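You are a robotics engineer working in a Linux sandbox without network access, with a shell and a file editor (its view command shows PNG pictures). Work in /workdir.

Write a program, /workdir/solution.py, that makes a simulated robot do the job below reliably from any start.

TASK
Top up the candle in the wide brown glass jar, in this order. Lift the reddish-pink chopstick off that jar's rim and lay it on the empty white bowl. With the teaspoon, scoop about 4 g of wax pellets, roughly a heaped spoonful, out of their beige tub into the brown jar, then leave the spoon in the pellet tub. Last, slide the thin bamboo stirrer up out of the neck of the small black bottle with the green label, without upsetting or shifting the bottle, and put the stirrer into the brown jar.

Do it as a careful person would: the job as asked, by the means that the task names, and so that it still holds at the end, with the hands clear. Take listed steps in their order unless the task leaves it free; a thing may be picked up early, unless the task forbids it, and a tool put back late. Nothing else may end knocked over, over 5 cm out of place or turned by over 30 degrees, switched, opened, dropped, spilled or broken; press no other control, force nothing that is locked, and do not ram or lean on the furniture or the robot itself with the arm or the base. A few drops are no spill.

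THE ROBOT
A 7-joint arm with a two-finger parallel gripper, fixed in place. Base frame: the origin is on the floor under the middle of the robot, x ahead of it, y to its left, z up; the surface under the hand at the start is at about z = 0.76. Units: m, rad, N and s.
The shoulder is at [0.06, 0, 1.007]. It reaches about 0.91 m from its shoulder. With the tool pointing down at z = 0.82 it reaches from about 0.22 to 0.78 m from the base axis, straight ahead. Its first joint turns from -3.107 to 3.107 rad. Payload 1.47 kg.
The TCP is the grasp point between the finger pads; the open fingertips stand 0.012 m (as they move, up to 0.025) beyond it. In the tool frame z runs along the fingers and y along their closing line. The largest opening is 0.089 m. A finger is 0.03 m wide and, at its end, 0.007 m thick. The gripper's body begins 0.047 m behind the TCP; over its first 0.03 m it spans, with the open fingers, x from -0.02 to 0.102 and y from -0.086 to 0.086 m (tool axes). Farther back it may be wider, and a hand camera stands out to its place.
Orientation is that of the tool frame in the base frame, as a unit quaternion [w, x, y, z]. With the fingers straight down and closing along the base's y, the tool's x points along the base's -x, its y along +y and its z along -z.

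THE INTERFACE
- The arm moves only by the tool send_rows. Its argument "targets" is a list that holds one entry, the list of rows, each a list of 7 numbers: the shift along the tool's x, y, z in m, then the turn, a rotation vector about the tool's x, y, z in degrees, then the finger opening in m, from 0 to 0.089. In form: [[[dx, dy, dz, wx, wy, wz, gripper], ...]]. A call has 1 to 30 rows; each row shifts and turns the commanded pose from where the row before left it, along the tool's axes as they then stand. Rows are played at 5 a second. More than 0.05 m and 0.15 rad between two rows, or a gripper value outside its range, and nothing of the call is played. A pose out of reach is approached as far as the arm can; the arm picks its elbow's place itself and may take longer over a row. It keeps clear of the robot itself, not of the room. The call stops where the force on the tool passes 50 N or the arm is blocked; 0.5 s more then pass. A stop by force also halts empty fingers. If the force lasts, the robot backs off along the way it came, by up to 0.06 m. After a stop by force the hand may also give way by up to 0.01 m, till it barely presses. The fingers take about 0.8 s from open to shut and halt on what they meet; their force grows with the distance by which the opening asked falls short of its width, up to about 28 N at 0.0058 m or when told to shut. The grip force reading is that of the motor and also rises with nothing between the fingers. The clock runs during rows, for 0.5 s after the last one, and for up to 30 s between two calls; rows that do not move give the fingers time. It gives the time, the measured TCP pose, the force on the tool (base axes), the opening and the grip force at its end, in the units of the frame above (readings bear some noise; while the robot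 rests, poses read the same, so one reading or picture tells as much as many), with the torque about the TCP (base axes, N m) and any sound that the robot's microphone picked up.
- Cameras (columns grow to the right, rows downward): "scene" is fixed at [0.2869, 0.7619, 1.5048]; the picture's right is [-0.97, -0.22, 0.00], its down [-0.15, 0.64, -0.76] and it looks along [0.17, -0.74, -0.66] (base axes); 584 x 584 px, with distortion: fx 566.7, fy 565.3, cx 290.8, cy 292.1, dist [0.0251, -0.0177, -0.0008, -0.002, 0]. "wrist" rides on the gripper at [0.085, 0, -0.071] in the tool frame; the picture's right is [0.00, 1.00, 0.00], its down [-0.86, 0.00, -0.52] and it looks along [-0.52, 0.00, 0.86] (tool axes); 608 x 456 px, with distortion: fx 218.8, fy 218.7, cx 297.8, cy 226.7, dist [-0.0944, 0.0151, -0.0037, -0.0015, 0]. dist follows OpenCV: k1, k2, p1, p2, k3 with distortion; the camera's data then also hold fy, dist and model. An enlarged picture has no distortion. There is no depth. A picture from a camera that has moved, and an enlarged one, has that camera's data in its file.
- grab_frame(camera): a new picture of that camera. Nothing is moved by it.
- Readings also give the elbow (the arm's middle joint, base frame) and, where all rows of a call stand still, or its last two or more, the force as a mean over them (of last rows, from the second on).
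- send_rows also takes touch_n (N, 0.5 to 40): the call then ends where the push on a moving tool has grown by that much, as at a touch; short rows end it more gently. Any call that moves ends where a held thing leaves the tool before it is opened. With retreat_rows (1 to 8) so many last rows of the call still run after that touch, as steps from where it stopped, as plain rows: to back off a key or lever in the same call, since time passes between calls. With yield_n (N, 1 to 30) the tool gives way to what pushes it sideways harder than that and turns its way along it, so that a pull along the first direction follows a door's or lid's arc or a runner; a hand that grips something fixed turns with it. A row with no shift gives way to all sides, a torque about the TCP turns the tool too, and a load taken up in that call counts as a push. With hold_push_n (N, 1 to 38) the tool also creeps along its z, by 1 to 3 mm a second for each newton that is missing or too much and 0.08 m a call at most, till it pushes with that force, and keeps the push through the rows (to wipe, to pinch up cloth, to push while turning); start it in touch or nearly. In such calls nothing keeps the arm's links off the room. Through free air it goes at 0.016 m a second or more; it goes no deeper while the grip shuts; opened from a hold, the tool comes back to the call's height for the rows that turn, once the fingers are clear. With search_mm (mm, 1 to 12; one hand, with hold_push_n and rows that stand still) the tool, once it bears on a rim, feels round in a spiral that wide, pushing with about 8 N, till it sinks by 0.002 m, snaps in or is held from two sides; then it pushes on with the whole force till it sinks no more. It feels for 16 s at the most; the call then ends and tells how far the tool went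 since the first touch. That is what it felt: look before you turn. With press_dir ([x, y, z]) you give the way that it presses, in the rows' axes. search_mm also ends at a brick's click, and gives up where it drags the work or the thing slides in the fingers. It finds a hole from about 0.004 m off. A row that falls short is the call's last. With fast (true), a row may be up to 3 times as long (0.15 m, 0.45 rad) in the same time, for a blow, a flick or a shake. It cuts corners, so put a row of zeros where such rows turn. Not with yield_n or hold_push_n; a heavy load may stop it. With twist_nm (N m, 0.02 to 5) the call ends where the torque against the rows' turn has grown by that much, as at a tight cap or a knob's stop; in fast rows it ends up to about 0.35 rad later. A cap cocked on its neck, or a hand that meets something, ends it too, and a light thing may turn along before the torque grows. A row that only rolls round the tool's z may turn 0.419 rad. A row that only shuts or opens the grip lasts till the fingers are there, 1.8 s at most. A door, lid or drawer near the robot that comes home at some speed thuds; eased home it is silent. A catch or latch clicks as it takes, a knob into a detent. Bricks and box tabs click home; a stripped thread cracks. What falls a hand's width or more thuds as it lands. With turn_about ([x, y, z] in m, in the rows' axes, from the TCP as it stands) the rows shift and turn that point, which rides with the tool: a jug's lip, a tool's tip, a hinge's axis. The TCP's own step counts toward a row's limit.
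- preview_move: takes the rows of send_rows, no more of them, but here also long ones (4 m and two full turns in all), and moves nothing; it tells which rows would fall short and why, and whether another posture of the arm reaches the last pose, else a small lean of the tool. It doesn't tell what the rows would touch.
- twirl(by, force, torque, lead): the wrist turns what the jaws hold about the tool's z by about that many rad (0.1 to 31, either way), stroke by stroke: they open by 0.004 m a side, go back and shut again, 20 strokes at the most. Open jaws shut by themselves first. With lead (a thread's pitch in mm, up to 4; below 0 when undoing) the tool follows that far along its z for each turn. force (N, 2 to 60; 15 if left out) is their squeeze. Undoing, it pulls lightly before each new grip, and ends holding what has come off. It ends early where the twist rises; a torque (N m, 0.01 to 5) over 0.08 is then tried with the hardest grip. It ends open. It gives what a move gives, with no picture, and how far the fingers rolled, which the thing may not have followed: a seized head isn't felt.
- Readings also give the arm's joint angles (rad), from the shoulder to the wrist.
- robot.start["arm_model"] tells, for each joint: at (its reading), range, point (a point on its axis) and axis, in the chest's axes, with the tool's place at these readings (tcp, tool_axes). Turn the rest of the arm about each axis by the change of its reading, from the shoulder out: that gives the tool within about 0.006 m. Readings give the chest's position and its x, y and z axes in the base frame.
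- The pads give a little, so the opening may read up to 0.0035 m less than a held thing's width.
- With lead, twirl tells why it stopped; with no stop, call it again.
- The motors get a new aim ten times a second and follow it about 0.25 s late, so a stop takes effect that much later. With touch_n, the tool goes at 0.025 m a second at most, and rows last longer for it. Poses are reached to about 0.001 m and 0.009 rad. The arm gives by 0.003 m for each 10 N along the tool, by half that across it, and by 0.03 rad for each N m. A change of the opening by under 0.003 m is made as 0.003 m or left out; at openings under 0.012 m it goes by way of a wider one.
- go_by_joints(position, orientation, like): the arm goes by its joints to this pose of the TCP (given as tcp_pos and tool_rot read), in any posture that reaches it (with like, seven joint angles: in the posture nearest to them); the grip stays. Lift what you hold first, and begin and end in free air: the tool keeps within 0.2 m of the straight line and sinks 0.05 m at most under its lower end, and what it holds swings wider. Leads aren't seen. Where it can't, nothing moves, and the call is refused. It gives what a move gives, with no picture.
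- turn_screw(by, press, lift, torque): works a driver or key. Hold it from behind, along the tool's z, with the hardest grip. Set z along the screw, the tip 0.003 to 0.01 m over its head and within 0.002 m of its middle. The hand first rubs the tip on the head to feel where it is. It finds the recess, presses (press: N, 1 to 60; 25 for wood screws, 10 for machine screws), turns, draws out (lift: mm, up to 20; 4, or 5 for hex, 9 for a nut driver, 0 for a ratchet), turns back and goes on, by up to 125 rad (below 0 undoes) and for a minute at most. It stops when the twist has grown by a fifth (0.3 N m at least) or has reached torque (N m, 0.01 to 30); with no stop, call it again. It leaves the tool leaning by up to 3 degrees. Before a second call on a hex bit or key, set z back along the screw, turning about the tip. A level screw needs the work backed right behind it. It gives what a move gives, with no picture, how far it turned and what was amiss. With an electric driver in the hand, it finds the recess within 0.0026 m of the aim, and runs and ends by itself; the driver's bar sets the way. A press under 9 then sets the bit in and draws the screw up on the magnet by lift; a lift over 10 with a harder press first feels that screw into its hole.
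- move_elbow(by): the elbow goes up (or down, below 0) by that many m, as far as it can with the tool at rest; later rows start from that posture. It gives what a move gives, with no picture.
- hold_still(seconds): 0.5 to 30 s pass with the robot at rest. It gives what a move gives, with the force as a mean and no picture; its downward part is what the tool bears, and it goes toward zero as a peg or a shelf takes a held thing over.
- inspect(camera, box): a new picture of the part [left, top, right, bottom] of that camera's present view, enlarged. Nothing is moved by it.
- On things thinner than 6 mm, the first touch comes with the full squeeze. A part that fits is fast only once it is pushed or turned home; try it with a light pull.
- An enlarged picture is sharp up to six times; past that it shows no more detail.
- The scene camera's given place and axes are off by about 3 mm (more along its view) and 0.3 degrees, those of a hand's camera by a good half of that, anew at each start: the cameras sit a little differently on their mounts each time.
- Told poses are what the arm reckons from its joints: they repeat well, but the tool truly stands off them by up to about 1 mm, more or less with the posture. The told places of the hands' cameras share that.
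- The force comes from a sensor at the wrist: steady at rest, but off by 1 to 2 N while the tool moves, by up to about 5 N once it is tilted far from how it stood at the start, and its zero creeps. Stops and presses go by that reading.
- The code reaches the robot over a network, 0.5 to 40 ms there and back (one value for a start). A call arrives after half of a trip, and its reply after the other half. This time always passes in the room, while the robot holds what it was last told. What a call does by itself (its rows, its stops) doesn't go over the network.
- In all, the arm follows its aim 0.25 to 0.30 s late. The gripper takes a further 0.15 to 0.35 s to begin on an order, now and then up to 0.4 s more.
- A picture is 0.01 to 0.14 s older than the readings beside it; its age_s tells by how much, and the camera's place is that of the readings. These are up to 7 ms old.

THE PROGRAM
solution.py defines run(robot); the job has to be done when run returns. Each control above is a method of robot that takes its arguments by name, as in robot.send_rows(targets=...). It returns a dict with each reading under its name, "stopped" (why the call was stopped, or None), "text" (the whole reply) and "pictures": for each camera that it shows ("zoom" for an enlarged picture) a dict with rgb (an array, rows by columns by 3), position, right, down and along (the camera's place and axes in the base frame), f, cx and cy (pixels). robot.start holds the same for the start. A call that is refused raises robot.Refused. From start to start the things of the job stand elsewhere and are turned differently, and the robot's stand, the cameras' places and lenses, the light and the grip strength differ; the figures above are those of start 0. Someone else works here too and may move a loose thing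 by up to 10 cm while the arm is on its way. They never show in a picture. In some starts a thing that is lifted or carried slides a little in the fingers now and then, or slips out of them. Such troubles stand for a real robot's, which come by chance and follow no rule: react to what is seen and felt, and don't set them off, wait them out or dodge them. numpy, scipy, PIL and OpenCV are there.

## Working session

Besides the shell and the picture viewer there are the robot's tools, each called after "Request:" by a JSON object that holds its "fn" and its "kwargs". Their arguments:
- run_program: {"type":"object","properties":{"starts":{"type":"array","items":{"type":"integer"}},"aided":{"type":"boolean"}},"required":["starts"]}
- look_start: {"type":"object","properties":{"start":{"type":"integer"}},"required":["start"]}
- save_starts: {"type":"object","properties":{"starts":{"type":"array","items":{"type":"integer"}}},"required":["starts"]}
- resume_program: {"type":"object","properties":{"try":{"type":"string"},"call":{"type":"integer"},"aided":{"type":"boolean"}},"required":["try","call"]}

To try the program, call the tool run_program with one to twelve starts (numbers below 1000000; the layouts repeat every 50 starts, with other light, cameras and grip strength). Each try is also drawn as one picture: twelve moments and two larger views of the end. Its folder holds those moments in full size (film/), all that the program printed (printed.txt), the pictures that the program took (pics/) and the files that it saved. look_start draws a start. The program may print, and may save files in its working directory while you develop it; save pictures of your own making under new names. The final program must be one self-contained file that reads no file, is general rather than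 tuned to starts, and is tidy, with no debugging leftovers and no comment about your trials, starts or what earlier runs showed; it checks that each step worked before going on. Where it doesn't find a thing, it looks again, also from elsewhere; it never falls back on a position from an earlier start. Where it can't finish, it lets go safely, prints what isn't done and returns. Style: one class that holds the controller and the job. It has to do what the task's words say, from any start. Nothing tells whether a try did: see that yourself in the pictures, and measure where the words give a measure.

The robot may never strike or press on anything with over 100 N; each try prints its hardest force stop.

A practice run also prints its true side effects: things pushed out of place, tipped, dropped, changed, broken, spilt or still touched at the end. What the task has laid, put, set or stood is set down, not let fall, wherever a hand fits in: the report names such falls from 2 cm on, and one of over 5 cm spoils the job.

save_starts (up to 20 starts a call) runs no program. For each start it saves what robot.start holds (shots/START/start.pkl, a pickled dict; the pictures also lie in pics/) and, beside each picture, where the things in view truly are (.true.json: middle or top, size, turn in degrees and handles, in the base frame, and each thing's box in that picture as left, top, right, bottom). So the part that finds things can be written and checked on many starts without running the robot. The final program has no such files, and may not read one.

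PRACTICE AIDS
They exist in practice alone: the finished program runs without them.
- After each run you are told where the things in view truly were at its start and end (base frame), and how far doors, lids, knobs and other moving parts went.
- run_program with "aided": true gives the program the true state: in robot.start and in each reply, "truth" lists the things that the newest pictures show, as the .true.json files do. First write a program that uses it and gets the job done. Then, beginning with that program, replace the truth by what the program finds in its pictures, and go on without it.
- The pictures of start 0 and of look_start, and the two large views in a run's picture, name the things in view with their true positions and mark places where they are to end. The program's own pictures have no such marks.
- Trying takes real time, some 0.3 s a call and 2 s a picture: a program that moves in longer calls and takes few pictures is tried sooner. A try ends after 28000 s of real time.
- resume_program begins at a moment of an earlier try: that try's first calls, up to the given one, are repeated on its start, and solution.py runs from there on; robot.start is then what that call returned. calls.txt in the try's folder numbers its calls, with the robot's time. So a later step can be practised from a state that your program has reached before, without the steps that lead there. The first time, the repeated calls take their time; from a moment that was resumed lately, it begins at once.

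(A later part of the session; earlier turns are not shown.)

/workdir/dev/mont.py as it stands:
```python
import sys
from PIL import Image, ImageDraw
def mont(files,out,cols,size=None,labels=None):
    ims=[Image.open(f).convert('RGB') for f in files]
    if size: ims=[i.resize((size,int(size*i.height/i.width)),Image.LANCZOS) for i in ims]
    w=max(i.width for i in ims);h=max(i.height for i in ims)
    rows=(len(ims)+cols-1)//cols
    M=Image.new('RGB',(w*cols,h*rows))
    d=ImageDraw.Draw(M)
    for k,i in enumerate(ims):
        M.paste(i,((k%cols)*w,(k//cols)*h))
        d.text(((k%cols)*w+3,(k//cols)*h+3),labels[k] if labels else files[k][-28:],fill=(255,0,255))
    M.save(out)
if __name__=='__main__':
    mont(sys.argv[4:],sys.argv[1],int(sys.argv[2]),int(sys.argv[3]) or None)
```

```bash
cd /workdir; cmp solution.py dev/final_5.py && echo "solution = final_5"; cd dev; cat t15.py; cat ends.py; export OMP_NUM_THREADS=1; python3 ends.py 042
```

```text
solution = final_5
# pellet heap area in the picture the program took after pouring
from pv import *
import glob,json
for d in sorted(glob.glob('/workdir/runs/03[67]_*')):
    calls=[l.split() for l in open(d+'/calls.txt')]; holds=[int(c[0]) for c in calls if c[3]=='hold_still']
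    pour=holds[-3]; n=next(int(c[0]) for c in calls if int(c[0])>pour and c[3]=='grab_frame')
    k=sum(c[3]=='grab_frame' and int(c[0])<=n for c in calls)
    fs=sorted(f for f in glob.glob(d+'/pics/*.png') if not f.split('/')[-1].startswith('000'))
    f=([f for f in fs if f.split('/')[-1].startswith(f'{n:03d}_')] if len(fs)!=sum(c[3]=='grab_frame' for c in calls) else [fs[k-1]])[0]
    p=json.load(open(f[:-4]+'.json')); p['rgb']=cv2.imread(f)[...,::-1].copy(); p=develop(p)
    v,c=vessels_in(p,'jar',np.array(layout(int(d[-4:]))['jar']['centre']),0.02)[0]
    print(d[-4:],f'{(len(pale_places(p,c))-WICK_AREA)/AREA_PER_GRAM:.1f}g({v:.2f})',end='  ')
# montage of the last wrist picture (jar crop) and the last scene frame of unaided runs
from pv import *
from mont import mont
import glob,json
F=[];L=[];G=[]
for d in sorted(glob.glob(f'/workdir/runs/{sys.argv[1]}_*')):
    f=sorted(glob.glob(d+'/pics/*_wrist.png'))[-1]; im=cv2.imread(f); p=json.load(open(f[:-4]+'.json')); p['rgb']=im[...,::-1].copy(); p=develop(p)
    c=p['position']+np.array([0,0,-0.3]); v,c=vessels_in(p,'jar',c,0.15)[0]
    u,w=project(p,np.r_[c,TABLE+.04][None]); u,w=int(u[0]),int(w[0]); o=f'/tmp/e{len(F)}.png'
    cv2.imwrite(o,np.clip(im[max(0,w-72):w+72,u-72:u+72]*1.4,0,255).astype(np.uint8)); F.append(o); L.append(d[-9:])
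    G.append(sorted(glob.glob(d+'/film/*.png'))[-1])
mont(F,'/workdir/dev/m1.png',4,380,L); mont(G,'/workdir/dev/m2.png',4,390,L)
```

View /workdir/dev/m1.png

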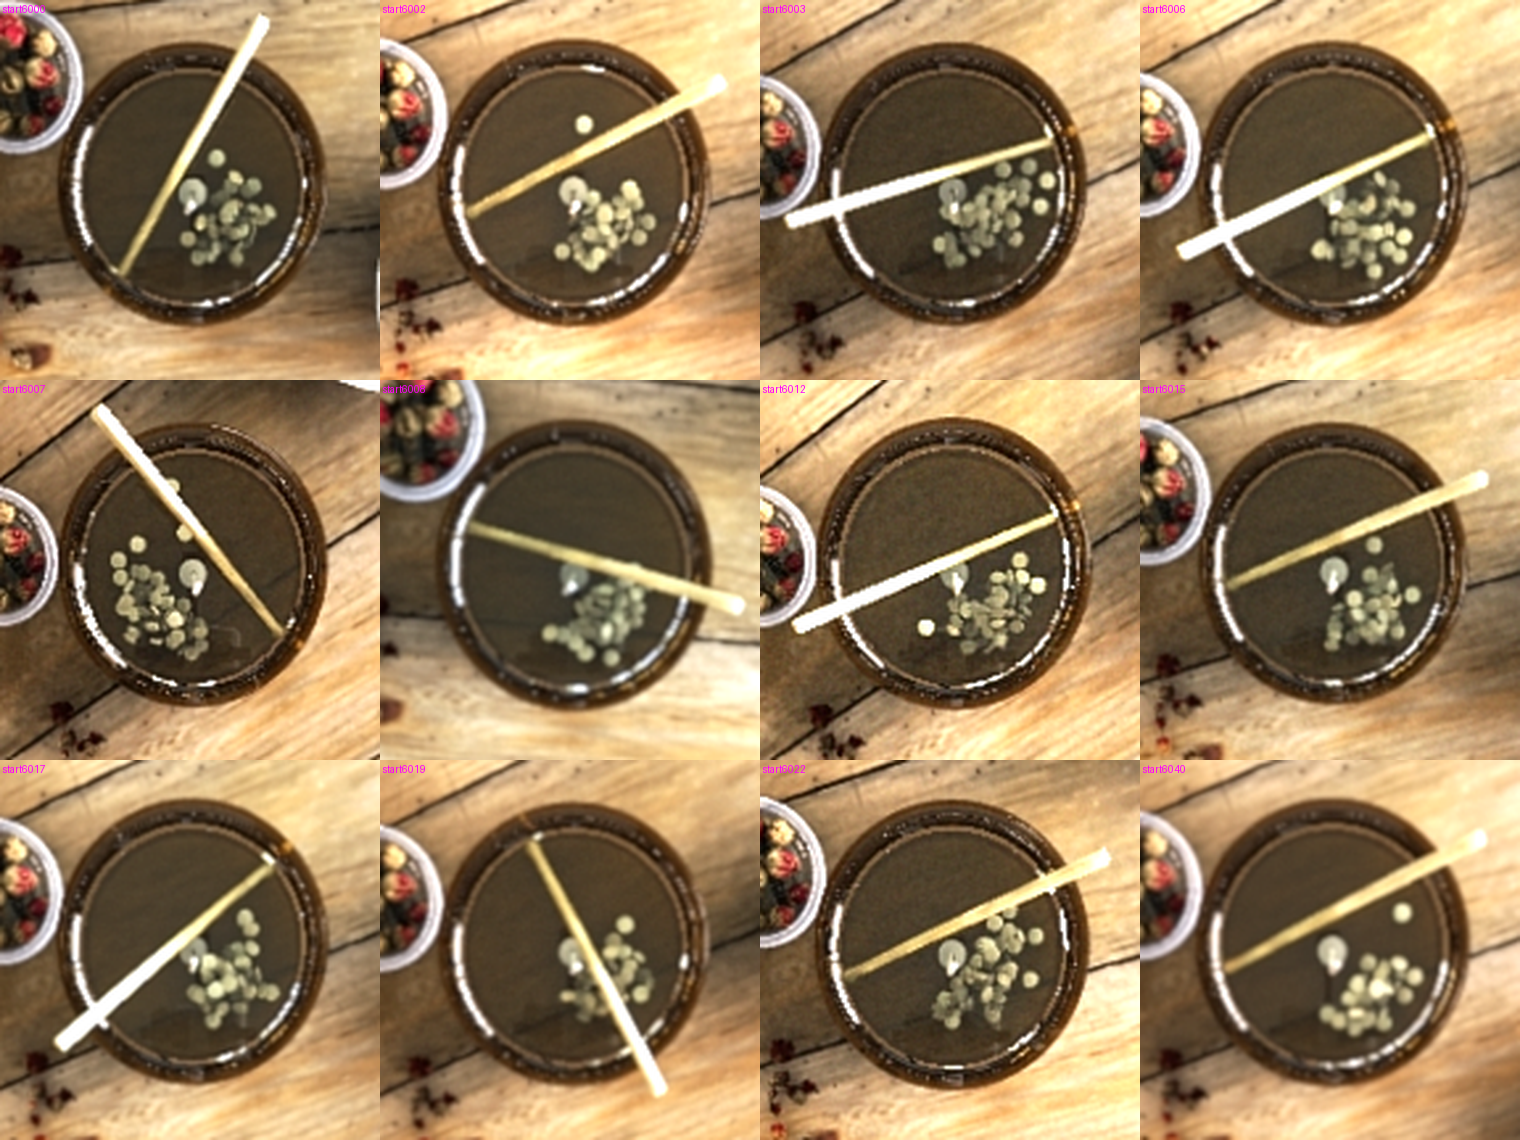

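View /workdir/dev/m2.png

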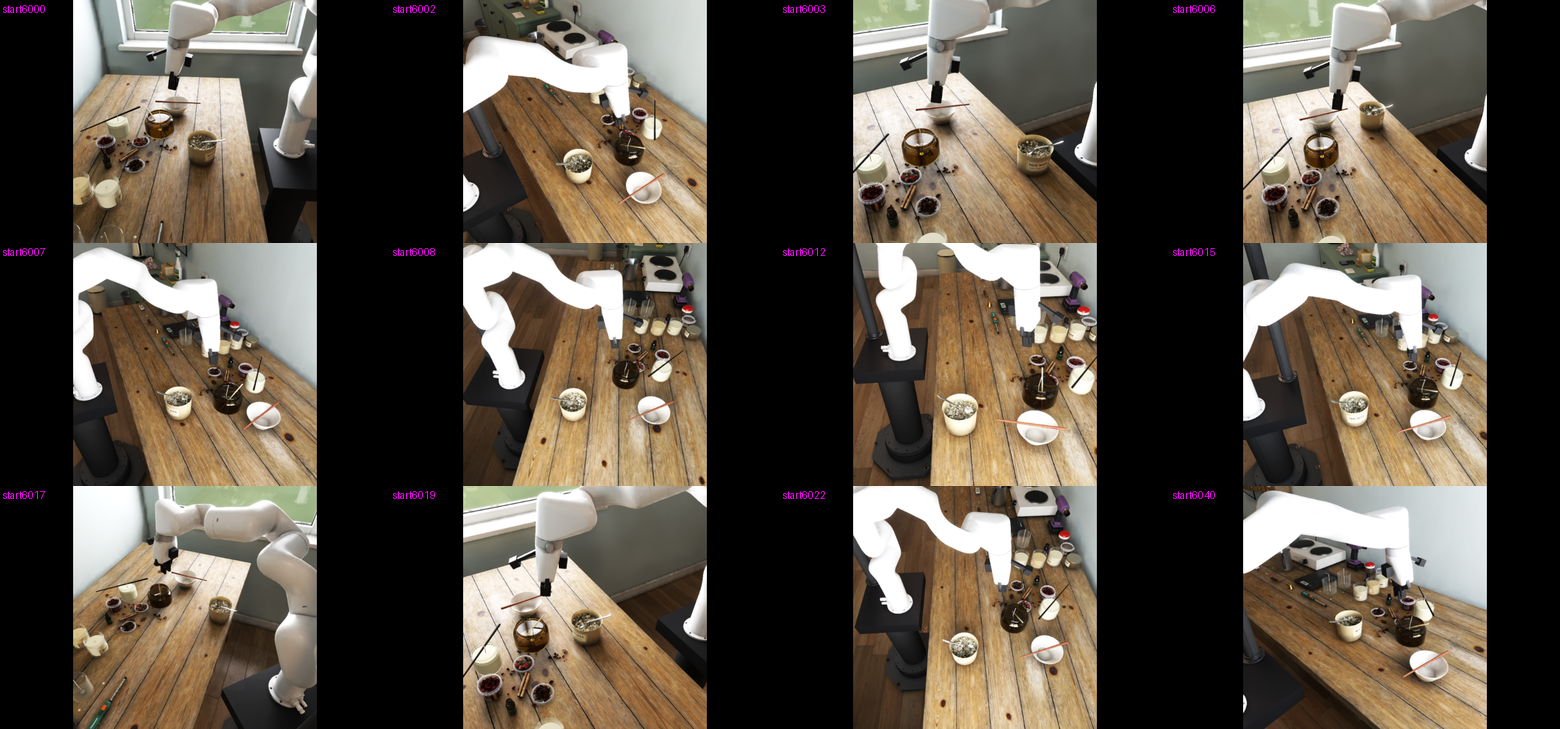

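```bash
cd /workdir/dev; export OMP_NUM_THREADS=1; sed -i "s#glob.glob('/workdir/runs/03\[67\]_\*')#glob.glob(f'/workdir/runs/{sys.argv[1]}_*')#; s#end='  ')#f'holds{len(holds)}',end='  ')#" t15.py; python3 t15.py 042
```

```text
6000 3.5g(0.68) holds4  6002 4.0g(0.72) holds4  6003 4.5g(0.78) holds4  6006 3.8g(0.75) holds4  6007 4.5g(0.63) holds4  6008 4.8g(0.69) holds4  6012 3.2g(0.59) holds4  6015 3.3g(0.67) holds4  6017 3.7g(0.69) holds4  6019 3.8g(0.74) holds4  6022 4.2g(0.65) holds4  6040 3.6g(0.79) holds4  
```

Request:
{"fn": "run_program", "kwargs": {"starts": [7024,7025,7027,7030,7031,7032,7036,7039,7043,7044,7046,7048]}}

```text
start 7024: the program ran to its end; ended at 197 s after 125 calls; force stops 0; side effects: none; picture: runs/043_start7024/film.png
truly, at the start (base frame, m): rosewood chopstick middle [0.234, 0.702, 0.843], turned 168.0 degrees; weighing bowl middle [0.421, 0.674, 0.788], turned 94.0 degrees; teaspoon middle [0.129, 0.385, 0.767], turned 37.0 degrees; wax pellet tub middle [0.313, 0.438, 0.804], turned 40.0 degrees; amber candle jar middle [0.257, 0.709, 0.817], turned 0.0 degrees; bamboo stirrer middle [0.035, 0.862, 0.838], turned 168.0 degrees; oil bottle middle [0.029, 0.863, 0.79], turned -12.0 degrees; rose petal middle [0.146, 0.629, 0.763], turned 98.0 degrees
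truly, at the end (base frame, m): rosewood chopstick middle [0.423, 0.664, 0.82], turned -90.0 degrees; weighing bowl middle [0.421, 0.674, 0.788], turned 94.0 degrees; teaspoon middle [0.309, 0.418, 0.839], turned 75.0 degrees; wax pellet tub middle [0.317, 0.439, 0.804], turned 40.0 degrees; amber candle jar middle [0.257, 0.709, 0.817], turned 0.0 degrees; bamboo stirrer middle [0.264, 0.716, 0.811], turned 162.0 degrees; oil bottle middle [0.03, 0.863, 0.79], turned -12.0 degrees; rose petal middle [0.151, 0.662, 0.763], turned 101.0 degrees; rose petal middle [0.146, 0.629, 0.763], turned 98.0 degrees; rose petal middle [0.145, 0.671, 0.763], turned 10.0 degrees; rose petal middle [0.152, 0.687, 0.763], turned 33.0 degrees; rose bud middle [0.175, 0.751, 0.765], turned 11.0 degrees; rose bud middle [0.188, 0.76, 0.765], turned 12.0 degrees; rose bud middle [0.164, 0.756, 0.766], turned -165.0 degrees; dark chopstick middle [0.212, 0.891, 0.851], turned 135.0 degrees; rose bud middle [0.185, 0.776, 0.767], turned -25.0 degrees
The job is done.

start 7025: the program ran to its end; ended at 203 s after 127 calls; force stops 0; side effects: none; picture: runs/043_start7025/film.png
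truly, at the start (base frame, m): rosewood chopstick middle [0.234, 0.702, 0.843], turned 168.0 degrees; weighing bowl middle [0.412, 0.583, 0.788], turned 3.0 degrees; teaspoon middle [0.222, 0.527, 0.767], turned 62.0 degrees; wax pellet tub middle [0.358, 0.392, 0.804], turned -179.0 degrees; amber candle jar middle [0.257, 0.709, 0.817], turned 0.0 degrees; bamboo stirrer middle [0.035, 0.862, 0.838], turned 168.0 degrees; oil bottle middle [0.029, 0.863, 0.79], turned -12.0 degrees
truly, at the end (base frame, m): rosewood chopstick middle [0.415, 0.569, 0.82], turned -90.0 degrees; weighing bowl middle [0.412, 0.583, 0.788], turned 3.0 degrees; teaspoon middle [0.353, 0.372, 0.839], turned 76.0 degrees; wax pellet tub middle [0.361, 0.393, 0.804], turned -179.0 degrees; amber candle jar middle [0.257, 0.709, 0.817], turned 0.0 degrees; bamboo stirrer middle [0.263, 0.715, 0.811], turned 164.0 degrees; oil bottle middle [0.03, 0.863, 0.79], turned -12.0 degrees; rose petal middle [0.151, 0.662, 0.763], turned 101.0 degrees; rose petal middle [0.146, 0.629, 0.763], turned 98.0 degrees; rose petal middle [0.145, 0.671, 0.763], turned 10.0 degrees; rose petal middle [0.152, 0.687, 0.763], turned 33.0 degrees; rose petal middle [0.132, 0.644, 0.763], turned 96.0 degrees; rose bud middle [0.175, 0.751, 0.765], turned 11.0 degrees; rose bud middle [0.188, 0.76, 0.765], turned 12.0 degrees; rose bud middle [0.164, 0.756, 0.766], turned -165.0 degrees; dark chopstick middle [0.212, 0.891, 0.851], turned 135.0 degrees
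The job is done.

start 7027: the program ran to its end; ended at 214 s after 145 calls; force stops 0; side effects: none; picture: runs/043_start7027/film.png
truly, at the start (base frame, m): rosewood chopstick middle [0.662, 0.332, 0.843], turned 123.0 degrees; weighing bowl middle [0.807, 0.191, 0.788], turned 111.0 degrees; teaspoon middle [0.199, 0.282, 0.767], turned 128.0 degrees; wax pellet tub middle [0.408, 0.138, 0.804], turned -86.0 degrees; amber candle jar middle [0.683, 0.32, 0.817], turned -45.0 degrees; bamboo stirrer middle [0.634, 0.585, 0.838], turned 123.0 degrees; oil bottle middle [0.631, 0.59, 0.79], turned -57.0 degrees; rose petal middle [0.548, 0.341, 0.763], turned 53.0 degrees
truly, at the end (base frame, m): rosewood chopstick middle [0.793, 0.193, 0.82], turned -180.0 degrees; weighing bowl middle [0.807, 0.191, 0.788], turned 111.0 degrees; teaspoon middle [0.392, 0.128, 0.84], turned 30.0 degrees; wax pellet tub middle [0.409, 0.137, 0.804], turned -86.0 degrees; amber candle jar middle [0.683, 0.32, 0.817], turned -45.0 degrees; bamboo stirrer middle [0.682, 0.331, 0.811], turned -15.0 degrees; oil bottle middle [0.631, 0.59, 0.79], turned -57.0 degrees; rose petal middle [0.575, 0.361, 0.763], turned 56.0 degrees; rose petal middle [0.548, 0.341, 0.763], turned 53.0 degrees; rose petal middle [0.577, 0.372, 0.763], turned -35.0 degrees; rose petal middle [0.593, 0.379, 0.763], turned -12.0 degrees; rose petal middle [0.549, 0.362, 0.763], turned 51.0 degrees; rose bud middle [0.655, 0.408, 0.765], turned -34.0 degrees; rose bud middle [0.67, 0.404, 0.765], turned -33.0 degrees; rose bud middle [0.65, 0.418, 0.766], turned 150.0 degrees; dark chopstick middle [0.78, 0.48, 0.851], turned 90.0 degrees
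truly, parts that move: lighter key slides from 0 (shut) to 4 (open) mm: -0 at the start, -0 to -0 on the way, -0 at the end
The job is done.

start 7030: the program ran to its end; ended at 212 s after 129 calls; force stops 0; side effects: none; picture: runs/043_start7030/film.png
truly, at the start (base frame, m): rosewood chopstick middle [0.602, -0.284, 0.843], turned 77.0 degrees; weighing bowl middle [0.539, -0.464, 0.788], turned -102.0 degrees; teaspoon middle [0.362, -0.162, 0.767], turned -121.0 degrees; wax pellet tub middle [0.304, -0.358, 0.804], turned 134.0 degrees; amber candle jar middle [0.609, -0.307, 0.817], turned -90.0 degrees; bamboo stirrer middle [0.762, -0.086, 0.838], turned 78.0 degrees; oil bottle middle [0.763, -0.08, 0.79], turned -102.0 degrees; rose petal middle [0.529, -0.196, 0.763], turned 8.0 degrees; rose petal middle [0.544, -0.182, 0.763], turned 6.0 degrees; rose petal middle [0.562, -0.201, 0.763], turned 11.0 degrees; rose petal middle [0.571, -0.195, 0.763], turned -80.0 degrees; rose petal middle [0.587, -0.202, 0.763], turned -57.0 degrees; rose bud middle [0.651, -0.226, 0.765], turned -79.0 degrees; rose petal middle [0.624, -0.109, 0.763], turned -102.0 degrees; rose bud middle [0.656, -0.215, 0.766], turned 105.0 degrees; rose bud middle [0.66, -0.238, 0.765], turned -78.0 degrees
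truly, at the end (base frame, m): rosewood chopstick middle [0.533, -0.463, 0.82], turned 165.0 degrees; weighing bowl middle [0.539, -0.464, 0.788], turned -102.0 degrees; teaspoon middle [0.288, -0.348, 0.839], turned -27.0 degrees; wax pellet tub middle [0.304, -0.358, 0.804], turned 134.0 degrees; amber candle jar middle [0.609, -0.307, 0.817], turned -90.0 degrees; bamboo stirrer middle [0.621, -0.307, 0.812], turned -108.0 degrees; oil bottle middle [0.763, -0.078, 0.79], turned -101.0 degrees; rose petal middle [0.562, -0.201, 0.763], turned 11.0 degrees; rose petal middle [0.529, -0.196, 0.763], turned 8.0 degrees; rose petal middle [0.571, -0.195, 0.763], turned -80.0 degrees; rose petal middle [0.587, -0.202, 0.763], turned -57.0 degrees; rose petal middle [0.544, -0.182, 0.763], turned 6.0 degrees; rose bud middle [0.651, -0.226, 0.765], turned -79.0 degrees; rose bud middle [0.66, -0.238, 0.765], turned -78.0 degrees; rose bud middle [0.656, -0.215, 0.766], turned 105.0 degrees; dark chopstick middle [0.791, -0.262, 0.851], turned 45.0 degrees
The job is done.

start 7031: the program ran to its end; ended at 270 s after 176 calls; force stops 0; side effects: none; picture: runs/043_start7031/film.png
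truly, at the start (base frame, m): rosewood chopstick middle [0.662, 0.332, 0.843], turned 123.0 degrees; weighing bowl middle [0.765, 0.186, 0.788], turned -55.0 degrees; teaspoon middle [0.305, 0.479, 0.767], turned -43.0 degrees; wax pellet tub middle [0.368, 0.165, 0.804], turned 88.0 degrees; amber candle jar middle [0.683, 0.32, 0.817], turned -45.0 degrees; bamboo stirrer middle [0.634, 0.585, 0.838], turned 123.0 degrees; oil bottle middle [0.631, 0.59, 0.79], turned -57.0 degrees
truly, at the end (base frame, m): rosewood chopstick middle [0.76, 0.179, 0.82], turned -135.0 degrees; weighing bowl middle [0.765, 0.186, 0.788], turned -55.0 degrees; teaspoon middle [0.35, 0.155, 0.84], turned 30.0 degrees; wax pellet tub middle [0.369, 0.164, 0.804], turned 88.0 degrees; amber candle jar middle [0.683, 0.32, 0.817], turned -45.0 degrees; bamboo stirrer middle [0.681, 0.309, 0.812], turned 13.0 degrees; oil bottle middle [0.631, 0.59, 0.79], turned -57.0 degrees; rose petal middle [0.575, 0.361, 0.763], turned 56.0 degrees; rose petal middle [0.548, 0.341, 0.763], turned 53.0 degrees; rose petal middle [0.577, 0.372, 0.763], turned -35.0 degrees; rose petal middle [0.593, 0.379, 0.763], turned -12.0 degrees; rose petal middle [0.549, 0.362, 0.763], turned 51.0 degrees; rose bud middle [0.655, 0.408, 0.765], turned -34.0 degrees; rose bud middle [0.67, 0.404, 0.765], turned -33.0 degrees; rose bud middle [0.65, 0.418, 0.766], turned 150.0 degrees; dark chopstick middle [0.78, 0.48, 0.851], turned 90.0 degrees
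truly, parts that move: lighter key slides from 0 (shut) to 4 (open) mm: -0 at the start, -0 to -0 on the way, -0 at the end; kitchen scale tare button slides from 0 (shut) to 2 (open) mm: -0 at the start, -0 to -0 on the way, -0 at the end
Trying to spoon the pellets into the jar: the spoon slipped out of the fingers.
The job is done.

start 7032: the program ran to its end; ended at 211 s after 132 calls; force stops 0; side effects: none; picture: runs/043_start7032/film.png
truly, at the start (base frame, m): rosewood chopstick middle [0.602, -0.284, 0.843], turned 77.0 degrees; weighing bowl middle [0.589, -0.47, 0.788], turned 158.0 degrees; teaspoon middle [0.313, -0.073, 0.767], turned -155.0 degrees; wax pellet tub middle [0.395, -0.254, 0.804], turned -173.0 degrees; amber candle jar middle [0.609, -0.307, 0.817], turned -90.0 degrees; bamboo stirrer middle [0.762, -0.086, 0.838], turned 78.0 degrees; oil bottle middle [0.763, -0.08, 0.79], turned -102.0 degrees
truly, at the end (base frame, m): rosewood chopstick middle [0.573, -0.471, 0.82], turned 180.0 degrees; weighing bowl middle [0.589, -0.47, 0.788], turned 158.0 degrees; teaspoon middle [0.375, -0.245, 0.839], turned -28.0 degrees; wax pellet tub middle [0.395, -0.254, 0.804], turned -173.0 degrees; amber candle jar middle [0.609, -0.307, 0.817], turned -90.0 degrees; bamboo stirrer middle [0.619, -0.308, 0.812], turned 112.0 degrees; oil bottle middle [0.763, -0.08, 0.79], turned -102.0 degrees; rose petal middle [0.562, -0.201, 0.763], turned 11.0 degrees; rose petal middle [0.529, -0.196, 0.763], turned 8.0 degrees; rose petal middle [0.571, -0.195, 0.763], turned -80.0 degrees; rose petal middle [0.587, -0.202, 0.763], turned -57.0 degrees; rose petal middle [0.544, -0.182, 0.763], turned 6.0 degrees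; rose bud middle [0.651, -0.226, 0.765], turned -79.0 degrees; rose bud middle [0.66, -0.238, 0.765], turned -78.0 degrees; rose bud middle [0.656, -0.215, 0.766], turned 105.0 degrees; dark chopstick middle [0.791, -0.262, 0.851], turned 45.0 degrees
The job is done.

start 7036: the program ran to its end; ended at 237 s after 148 calls; force stops 0; side effects: none; picture: runs/043_start7036/film.png
truly, at the start (base frame, m): rosewood chopstick middle [0.602, -0.284, 0.843], turned 77.0 degrees; weighing bowl middle [0.527, -0.492, 0.788], turned 115.0 degrees; teaspoon middle [0.484, 0.047, 0.767], turned -164.0 degrees; wax pellet tub middle [0.261, -0.111, 0.804], turned 177.0 degrees; amber candle jar middle [0.609, -0.307, 0.817], turned -90.0 degrees; bamboo stirrer middle [0.762, -0.086, 0.838], turned 78.0 degrees; oil bottle middle [0.763, -0.08, 0.79], turned -102.0 degrees
truly, at the end (base frame, m): rosewood chopstick middle [0.516, -0.488, 0.82], turned 165.0 degrees; weighing bowl middle [0.527, -0.492, 0.788], turned 115.0 degrees; teaspoon middle [0.237, -0.099, 0.839], turned -28.0 degrees; wax pellet tub middle [0.261, -0.111, 0.804], turned 177.0 degrees; amber candle jar middle [0.609, -0.307, 0.817], turned -90.0 degrees; bamboo stirrer middle [0.622, -0.307, 0.812], turned -107.0 degrees; oil bottle middle [0.763, -0.075, 0.79], turned -96.0 degrees; rose petal middle [0.562, -0.201, 0.763], turned 11.0 degrees; rose petal middle [0.529, -0.196, 0.763], turned 8.0 degrees; rose petal middle [0.571, -0.195, 0.763], turned -80.0 degrees; rose petal middle [0.587, -0.202, 0.763], turned -57.0 degrees; rose bud middle [0.651, -0.226, 0.765], turned -79.0 degrees; rose bud middle [0.66, -0.238, 0.765], turned -78.0 degrees; rose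 bud middle [0.656, -0.215, 0.766], turned 105.0 degrees; rose bud middle [0.676, -0.235, 0.767], turned -115.0 degrees; dark chopstick middle [0.791, -0.262, 0.851], turned 45.0 degrees
truly, parts that move: lighter key slides from 0 (shut) to 4 (open) mm: -0 at the start, -0 to -0 on the way, -0 at the end
The job is done.

start 7039: the program ran to its end; ended at 215 s after 172 calls; force stops 0; side effects: none; picture: runs/043_start7039/film.png
truly, at the start (base frame, m): rosewood chopstick middle [0.234, 0.652, 0.843], turned 168.0 degrees; weighing bowl middle [0.408, 0.707, 0.788], turned 4.0 degrees; teaspoon middle [0.057, 0.405, 0.767], turned -130.0 degrees; wax pellet tub middle [0.306, 0.33, 0.804], turned 8.0 degrees; amber candle jar middle [0.257, 0.659, 0.817], turned 0.0 degrees; bamboo stirrer middle [0.035, 0.812, 0.838], turned 168.0 degrees; oil bottle middle [0.029, 0.813, 0.79], turned -12.0 degrees
truly, at the end (base frame, m): rosewood chopstick middle [0.396, 0.713, 0.82], turned 150.0 degrees; weighing bowl middle [0.408, 0.707, 0.788], turned 4.0 degrees; teaspoon middle [0.3, 0.308, 0.839], turned 75.0 degrees; wax pellet tub middle [0.313, 0.332, 0.804], turned 8.0 degrees; amber candle jar middle [0.257, 0.659, 0.817], turned 0.0 degrees; bamboo stirrer middle [0.263, 0.665, 0.811], turned 164.0 degrees; oil bottle middle [0.029, 0.813, 0.79], turned -12.0 degrees; rose petal middle [0.151, 0.612, 0.763], turned 101.0 degrees; rose petal middle [0.146, 0.579, 0.763], turned 98.0 degrees; rose petal middle [0.145, 0.621, 0.763], turned 10.0 degrees; rose petal middle [0.152, 0.637, 0.763], turned 33.0 degrees; rose petal middle [0.132, 0.594, 0.763], turned 96.0 degrees; rose bud middle [0.175, 0.701, 0.765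], turned 11.0 degrees; rose bud middle [0.188, 0.71, 0.765], turned 12.0 degrees; rose bud middle [0.164, 0.706, 0.766], turned -165.0 degrees; dark chopstick middle [0.212, 0.841, 0.851], turned 135.0 degrees
The job is done.

start 7043: the program ran to its end; ended at 354 s after 240 calls; force stops 0; side effects: none; picture: runs/043_start7043/film.png
truly, at the start (base frame, m): rosewood chopstick middle [0.284, 0.652, 0.843], turned 168.0 degrees; weighing bowl middle [0.466, 0.566, 0.788], turned 109.0 degrees; teaspoon middle [0.333, 0.367, 0.767], turned 57.0 degrees; wax pellet tub middle [0.108, 0.339, 0.804], turned 98.0 degrees; amber candle jar middle [0.307, 0.659, 0.817], turned 0.0 degrees; bamboo stirrer middle [0.085, 0.812, 0.838], turned 168.0 degrees; oil bottle middle [0.079, 0.813, 0.79], turned -12.0 degrees; rose petal middle [0.196, 0.579, 0.763], turned 98.0 degrees; rose petal middle [0.109, 0.674, 0.763], turned -12.0 degrees; rose petal middle [0.202, 0.637, 0.763], turned 33.0 degrees; star anise middle [0.09, 0.694, 0.765], turned -12.0 degrees; star anise middle [0.107, 0.704, 0.768], turned 31.0 degrees; star anise middle [0.082, 0.707, 0.765], turned -16.0 degrees; star anise middle [0.068, 0.708, 0.767], turned 17.0 degrees; star anise middle [0.091, 0.718, 0.768], turned -9.0 degrees; star anise lid middle [0.086, 0.714, 0.763], turned 0.0 degrees
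truly, at the end (base frame, m): rosewood chopstick middle [0.468, 0.55, 0.82], turned -90.0 degrees; weighing bowl middle [0.466, 0.566, 0.788], turned 108.0 degrees; teaspoon middle [0.101, 0.32, 0.84], turned 72.0 degrees; wax pellet tub middle [0.108, 0.339, 0.804], turned 98.0 degrees; amber candle jar middle [0.307, 0.659, 0.817], turned 0.0 degrees; bamboo stirrer middle [0.312, 0.671, 0.812], turned 177.0 degrees; oil bottle middle [0.08, 0.813, 0.79], turned -12.0 degrees; rose petal middle [0.201, 0.612, 0.763], turned 101.0 degrees; rose petal middle [0.196, 0.579, 0.763], turned 98.0 degrees; rose petal middle [0.195, 0.621, 0.763], turned 10.0 degrees; rose petal middle [0.202, 0.637, 0.763], turned 33.0 degrees; rose petal middle [0.182, 0.594, 0.763], turned 96.0 degrees; rose bud middle [0.225, 0.701, 0.765], turned 11.0 degrees; rose bud middle [0.238, 0.71, 0.765], turned 12.0 degrees; rose bud middle [0.214, 0.706, 0.766], turned -165.0 degrees; dark chopstick middle [0.262, 0.841, 0.851], turned 135.0 degrees
truly, parts that move: lighter key slides from 0 (shut) to 4 (open) mm: -0 at the start, -0 to -0 on the way, -0 at the end
Trying to spoon the pellets into the jar: the spoon slipped out of the fingers.
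Trying to spoon the pellets into the jar: the spoon slipped out of the fingers.
Trying to spoon the pellets into the jar: the spoon was moved.
The job is done.

start 7044: the program ran to its end; ended at 216 s after 133 calls; force stops 0; side effects: none; picture: runs/043_start7044/film.png
truly, at the start (base frame, m): rosewood chopstick middle [0.602, 0.166, 0.843], turned 77.0 degrees; weighing bowl middle [0.699, -0.037, 0.788], turned -71.0 degrees; teaspoon middle [0.266, 0.232, 0.767], turned 122.0 degrees; wax pellet tub middle [0.304, 0.0, 0.804], turned -131.0 degrees; amber candle jar middle [0.609, 0.143, 0.817], turned -90.0 degrees; bamboo stirrer middle [0.762, 0.364, 0.838], turned 78.0 degrees; oil bottle middle [0.763, 0.37, 0.79], turned -102.0 degrees; rose petal middle [0.529, 0.254, 0.763], turned 8.0 degrees; rose petal middle [0.562, 0.249, 0.763], turned 11.0 degrees; rose petal middle [0.544, 0.268, 0.763], turned 6.0 degrees; rose petal middle [0.571, 0.255, 0.763], turned -80.0 degrees; rose petal middle [0.587, 0.248, 0.763], turned -57.0 degrees
truly, at the end (base frame, m): rosewood chopstick middle [0.687, -0.046, 0.82], turned -150.0 degrees; weighing bowl middle [0.699, -0.037, 0.788], turned -71.0 degrees; teaspoon middle [0.284, -0.008, 0.839], turned 16.0 degrees; wax pellet tub middle [0.304, 0.0, 0.804], turned -131.0 degrees; amber candle jar middle [0.609, 0.143, 0.817], turned -90.0 degrees; bamboo stirrer middle [0.622, 0.142, 0.812], turned 108.0 degrees; oil bottle middle [0.763, 0.37, 0.79], turned -102.0 degrees; rose petal middle [0.565, 0.241, 0.763], turned -119.0 degrees; rose petal middle [0.562, 0.249, 0.763], turned 11.0 degrees; rose petal middle [0.529, 0.254, 0.763], turned 8.0 degrees; rose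 petal middle [0.587, 0.248, 0.763], turned -57.0 degrees; rose petal middle [0.571, 0.255, 0.763], turned -80.0 degrees; rose petal middle [0.544, 0.268, 0.763], turned 6.0 degrees; rose bud middle [0.651, 0.224, 0.765], turned -79.0 degrees; rose bud middle [0.66, 0.212, 0.765], turned -78.0 degrees; dark chopstick middle [0.791, 0.188, 0.851], turned 45.0 degrees
The job is done.

start 7046: the program ran to its end; ended at 208 s after 130 calls; force stops 0; side effects: none; picture: runs/043_start7046/film.png
truly, at the start (base frame, m): rosewood chopstick middle [0.602, -0.284, 0.843], turned 77.0 degrees; weighing bowl middle [0.686, -0.475, 0.788], turned 117.0 degrees; teaspoon middle [0.307, -0.172, 0.767], turned 20.0 degrees; wax pellet tub middle [0.284, -0.464, 0.804], turned 23.0 degrees; amber candle jar middle [0.609, -0.307, 0.817], turned -90.0 degrees; bamboo stirrer middle [0.762, -0.086, 0.838], turned 78.0 degrees; oil bottle middle [0.763, -0.08, 0.79], turned -102.0 degrees; rose petal middle [0.529, -0.196, 0.763], turned 8.0 degrees; rose petal middle [0.544, -0.182, 0.763], turned 6.0 degrees; rose petal middle [0.562, -0.201, 0.763], turned 11.0 degrees; rose petal middle [0.571, -0.195, 0.763], turned -80.0 degrees; rose petal middle [0.587, -0.202, 0.763], turned -57.0 degrees
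truly, at the end (base frame, m): rosewood chopstick middle [0.676, -0.478, 0.82], turned -165.0 degrees; weighing bowl middle [0.686, -0.475, 0.788], turned 117.0 degrees; teaspoon middle [0.265, -0.454, 0.839], turned -29.0 degrees; wax pellet tub middle [0.284, -0.464, 0.804], turned 23.0 degrees; amber candle jar middle [0.609, -0.307, 0.817], turned -90.0 degrees; bamboo stirrer middle [0.624, -0.308, 0.812], turned 108.0 degrees; oil bottle middle [0.763, -0.078, 0.79], turned -101.0 degrees; rose petal middle [0.562, -0.201, 0.763], turned 11.0 degrees; rose petal middle [0.529, -0.196, 0.763], turned 8.0 degrees; rose petal middle [0.571, -0.195, 0.763], turned -80.0 degrees; rose petal middle [0.587, -0.202, 0.763], turned -57.0 degrees; rose petal middle [0.544, -0.182, 0.763], turned 6.0 degrees; rose bud middle [0.651, -0.226, 0.765], turned -79.0 degrees; rose bud middle [0.66, -0.238, 0.765], turned -78.0 degrees; rose bud middle [0.656, -0.215, 0.766], turned 105.0 degrees; dark chopstick middle [0.791, -0.262, 0.851], turned 45.0 degrees
The job is done.

start 7048: the program ran to its end; ended at 271 s after 172 calls; force stops 0; side effects: none; picture: runs/043_start7048/film.png
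truly, at the start (base frame, m): rosewood chopstick middle [0.652, -0.334, 0.843], turned 77.0 degrees; weighing bowl middle [0.545, -0.526, 0.788], turned -49.0 degrees; teaspoon middle [0.484, 0.021, 0.767], turned 52.0 degrees; wax pellet tub middle [0.36, -0.233, 0.804], turned 133.0 degrees; amber candle jar middle [0.659, -0.357, 0.817], turned -90.0 degrees; bamboo stirrer middle [0.812, -0.136, 0.838], turned 78.0 degrees; oil bottle middle [0.813, -0.13, 0.79], turned -102.0 degrees
truly, at the end (base frame, m): rosewood chopstick middle [0.535, -0.524, 0.82], turned 165.0 degrees; weighing bowl middle [0.545, -0.526, 0.788], turned -49.0 degrees; teaspoon middle [0.34, -0.222, 0.839], turned -29.0 degrees; wax pellet tub middle [0.36, -0.233, 0.804], turned 133.0 degrees; amber candle jar middle [0.659, -0.357, 0.817], turned -90.0 degrees; bamboo stirrer middle [0.656, -0.366, 0.812], turned 4.0 degrees; oil bottle middle [0.813, -0.129, 0.79], turned -102.0 degrees; rose petal middle [0.612, -0.251, 0.763], turned 11.0 degrees; rose petal middle [0.579, -0.246, 0.763], turned 8.0 degrees; rose petal middle [0.621, -0.246, 0.763], turned -80.0 degrees; rose petal middle [0.637, -0.252, 0.763], turned -57.0 degrees; rose petal middle [0.671, -0.293, 0.762], turned 7.0 degrees; rose petal middle [0.594, -0.233, 0.763], turned 6.0 degrees; rose bud middle [0.701, -0.276, 0.765], turned -79.0 degrees; rose bud middle [0.71, -0.288, 0.765], turned -78.0 degrees; rose bud middle [0.706, -0.265, 0.766], turned 105.0 degrees
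truly, parts that move: lighter key slides from 0 (shut) to 4 (open) mm: -0 at the start, -0 to -0 on the way, -0 at the end; kitchen scale tare button slides from 0 (shut) to 2 (open) mm: -0 at the start, -0 to -0 on the way, -0 at the end
Trying to spoon the pellets into the jar: the spoon was moved.
The job is done.
```

```bash
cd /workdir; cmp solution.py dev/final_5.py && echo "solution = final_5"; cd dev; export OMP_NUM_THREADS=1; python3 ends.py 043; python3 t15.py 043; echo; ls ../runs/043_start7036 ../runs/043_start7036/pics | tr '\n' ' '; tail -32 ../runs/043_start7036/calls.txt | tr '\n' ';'
```

```text
solution = final_5
7024 4.3g(0.71) holds4  7025 4.2g(0.72) holds4  7027 5.3g(0.67) holds4  7030 4.5g(0.72) holds4  7031 3.2g(0.71) holds4  7032 3.4g(0.69) holds4  7036 4.7g(0.63) holds4  7039 3.2g(0.75) holds4  7043 3.6g(0.73) holds4  7044 3.5g(0.80) holds4  7046 4.2g(0.77) holds4  7048 3.8g(0.80) holds4  
../runs/043_start7036: calls.txt film film.png pics printed.txt solution.py  ../runs/043_start7036/pics: 000_scene.json 000_scene.png 000_wrist.json 000_wrist.png 002_wrist.json 002_wrist.png 007_wrist.json 007_wrist.png 010_wrist.json 010_wrist.png 012_wrist.json 012_wrist.png 014_wrist.json 014_wrist.png 017_wrist.json 017_wrist.png 023_wrist.json 023_wrist.png 025_wrist.json 025_wrist.png 034_wrist.json 034_wrist.png 036_wrist.json 036_wrist.png 046_wrist.json 046_wrist.png 048_wrist.json 048_wrist.png 051_wrist.json 051_wrist.png 053_wrist.json 053_wrist.png 056_wrist.json 056_wrist.png 058_wrist.json 058_wrist.png 063_wrist.json 063_wrist.png 066_wrist.json 066_wrist.png 072_wrist.json 072_wrist.png 074_wrist.json 074_wrist.png 083_wrist.json 083_wrist.png 087_wrist.json 087_wrist.png 088_wrist.json 088_wrist.png 095_wrist.json 095_wrist.png 104_wrist.json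 104_wrist.png 111_wrist.json 111_wrist.png 116_wrist.json 116_wrist.png 122_wrist.json 122_wrist.png 123_wrist.json 123_wrist.png 135_wrist.json 135_wrist.png 137_wrist.json 137_wrist.png 139_wrist.json 139_wrist.png 142_wrist.json 142_wrist.png 144_wrist.json 144_wrist.png 146_wrist.json 146_wrist.png 149_wrist.json 149_wrist.png 154_wrist.json 154_wrist.png 156_wrist.json 156_wrist.png 165_wrist.json 165_wrist.png 175_wrist.json 175_wrist.png 177_wrist.json 177_wrist.png 117 186.3 s grab_frame;118 191.3 s go_by_joints;119 191.3 s grab_frame;120 194.2 s go_by_joints;121 194.2 s grab_frame;122 197.1 s go_by_joints;123 197.2 s grab_frame;124 199.0 s send_rows;125 201.7 s go_by_joints;126 201.7 s preview_move;127 202.7 s send_rows;128 202.7 s grab_frame;129 204.9 s send_rows;130 205.0 s grab_frame;131 207.5 s send_rows;132 209.1 s send_rows;133 213.3 s send_rows;134 214.7 s send_rows;135 214.8 s preview_move;136 218.9 s send_rows;137 219.0 s grab_frame;138 221.3 s send_rows;139 223.7 s send_rows;140 228.2 s send_rows;141 229.8 s send_rows;142 230.8 s hold_still;143 233.0 s send_rows;144 234.2 s send_rows;145 235.9 s go_by_joints;146 235.9 s grab_frame;147 237.0 s go_by_joints;148 237.1 s grab_frame;
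```

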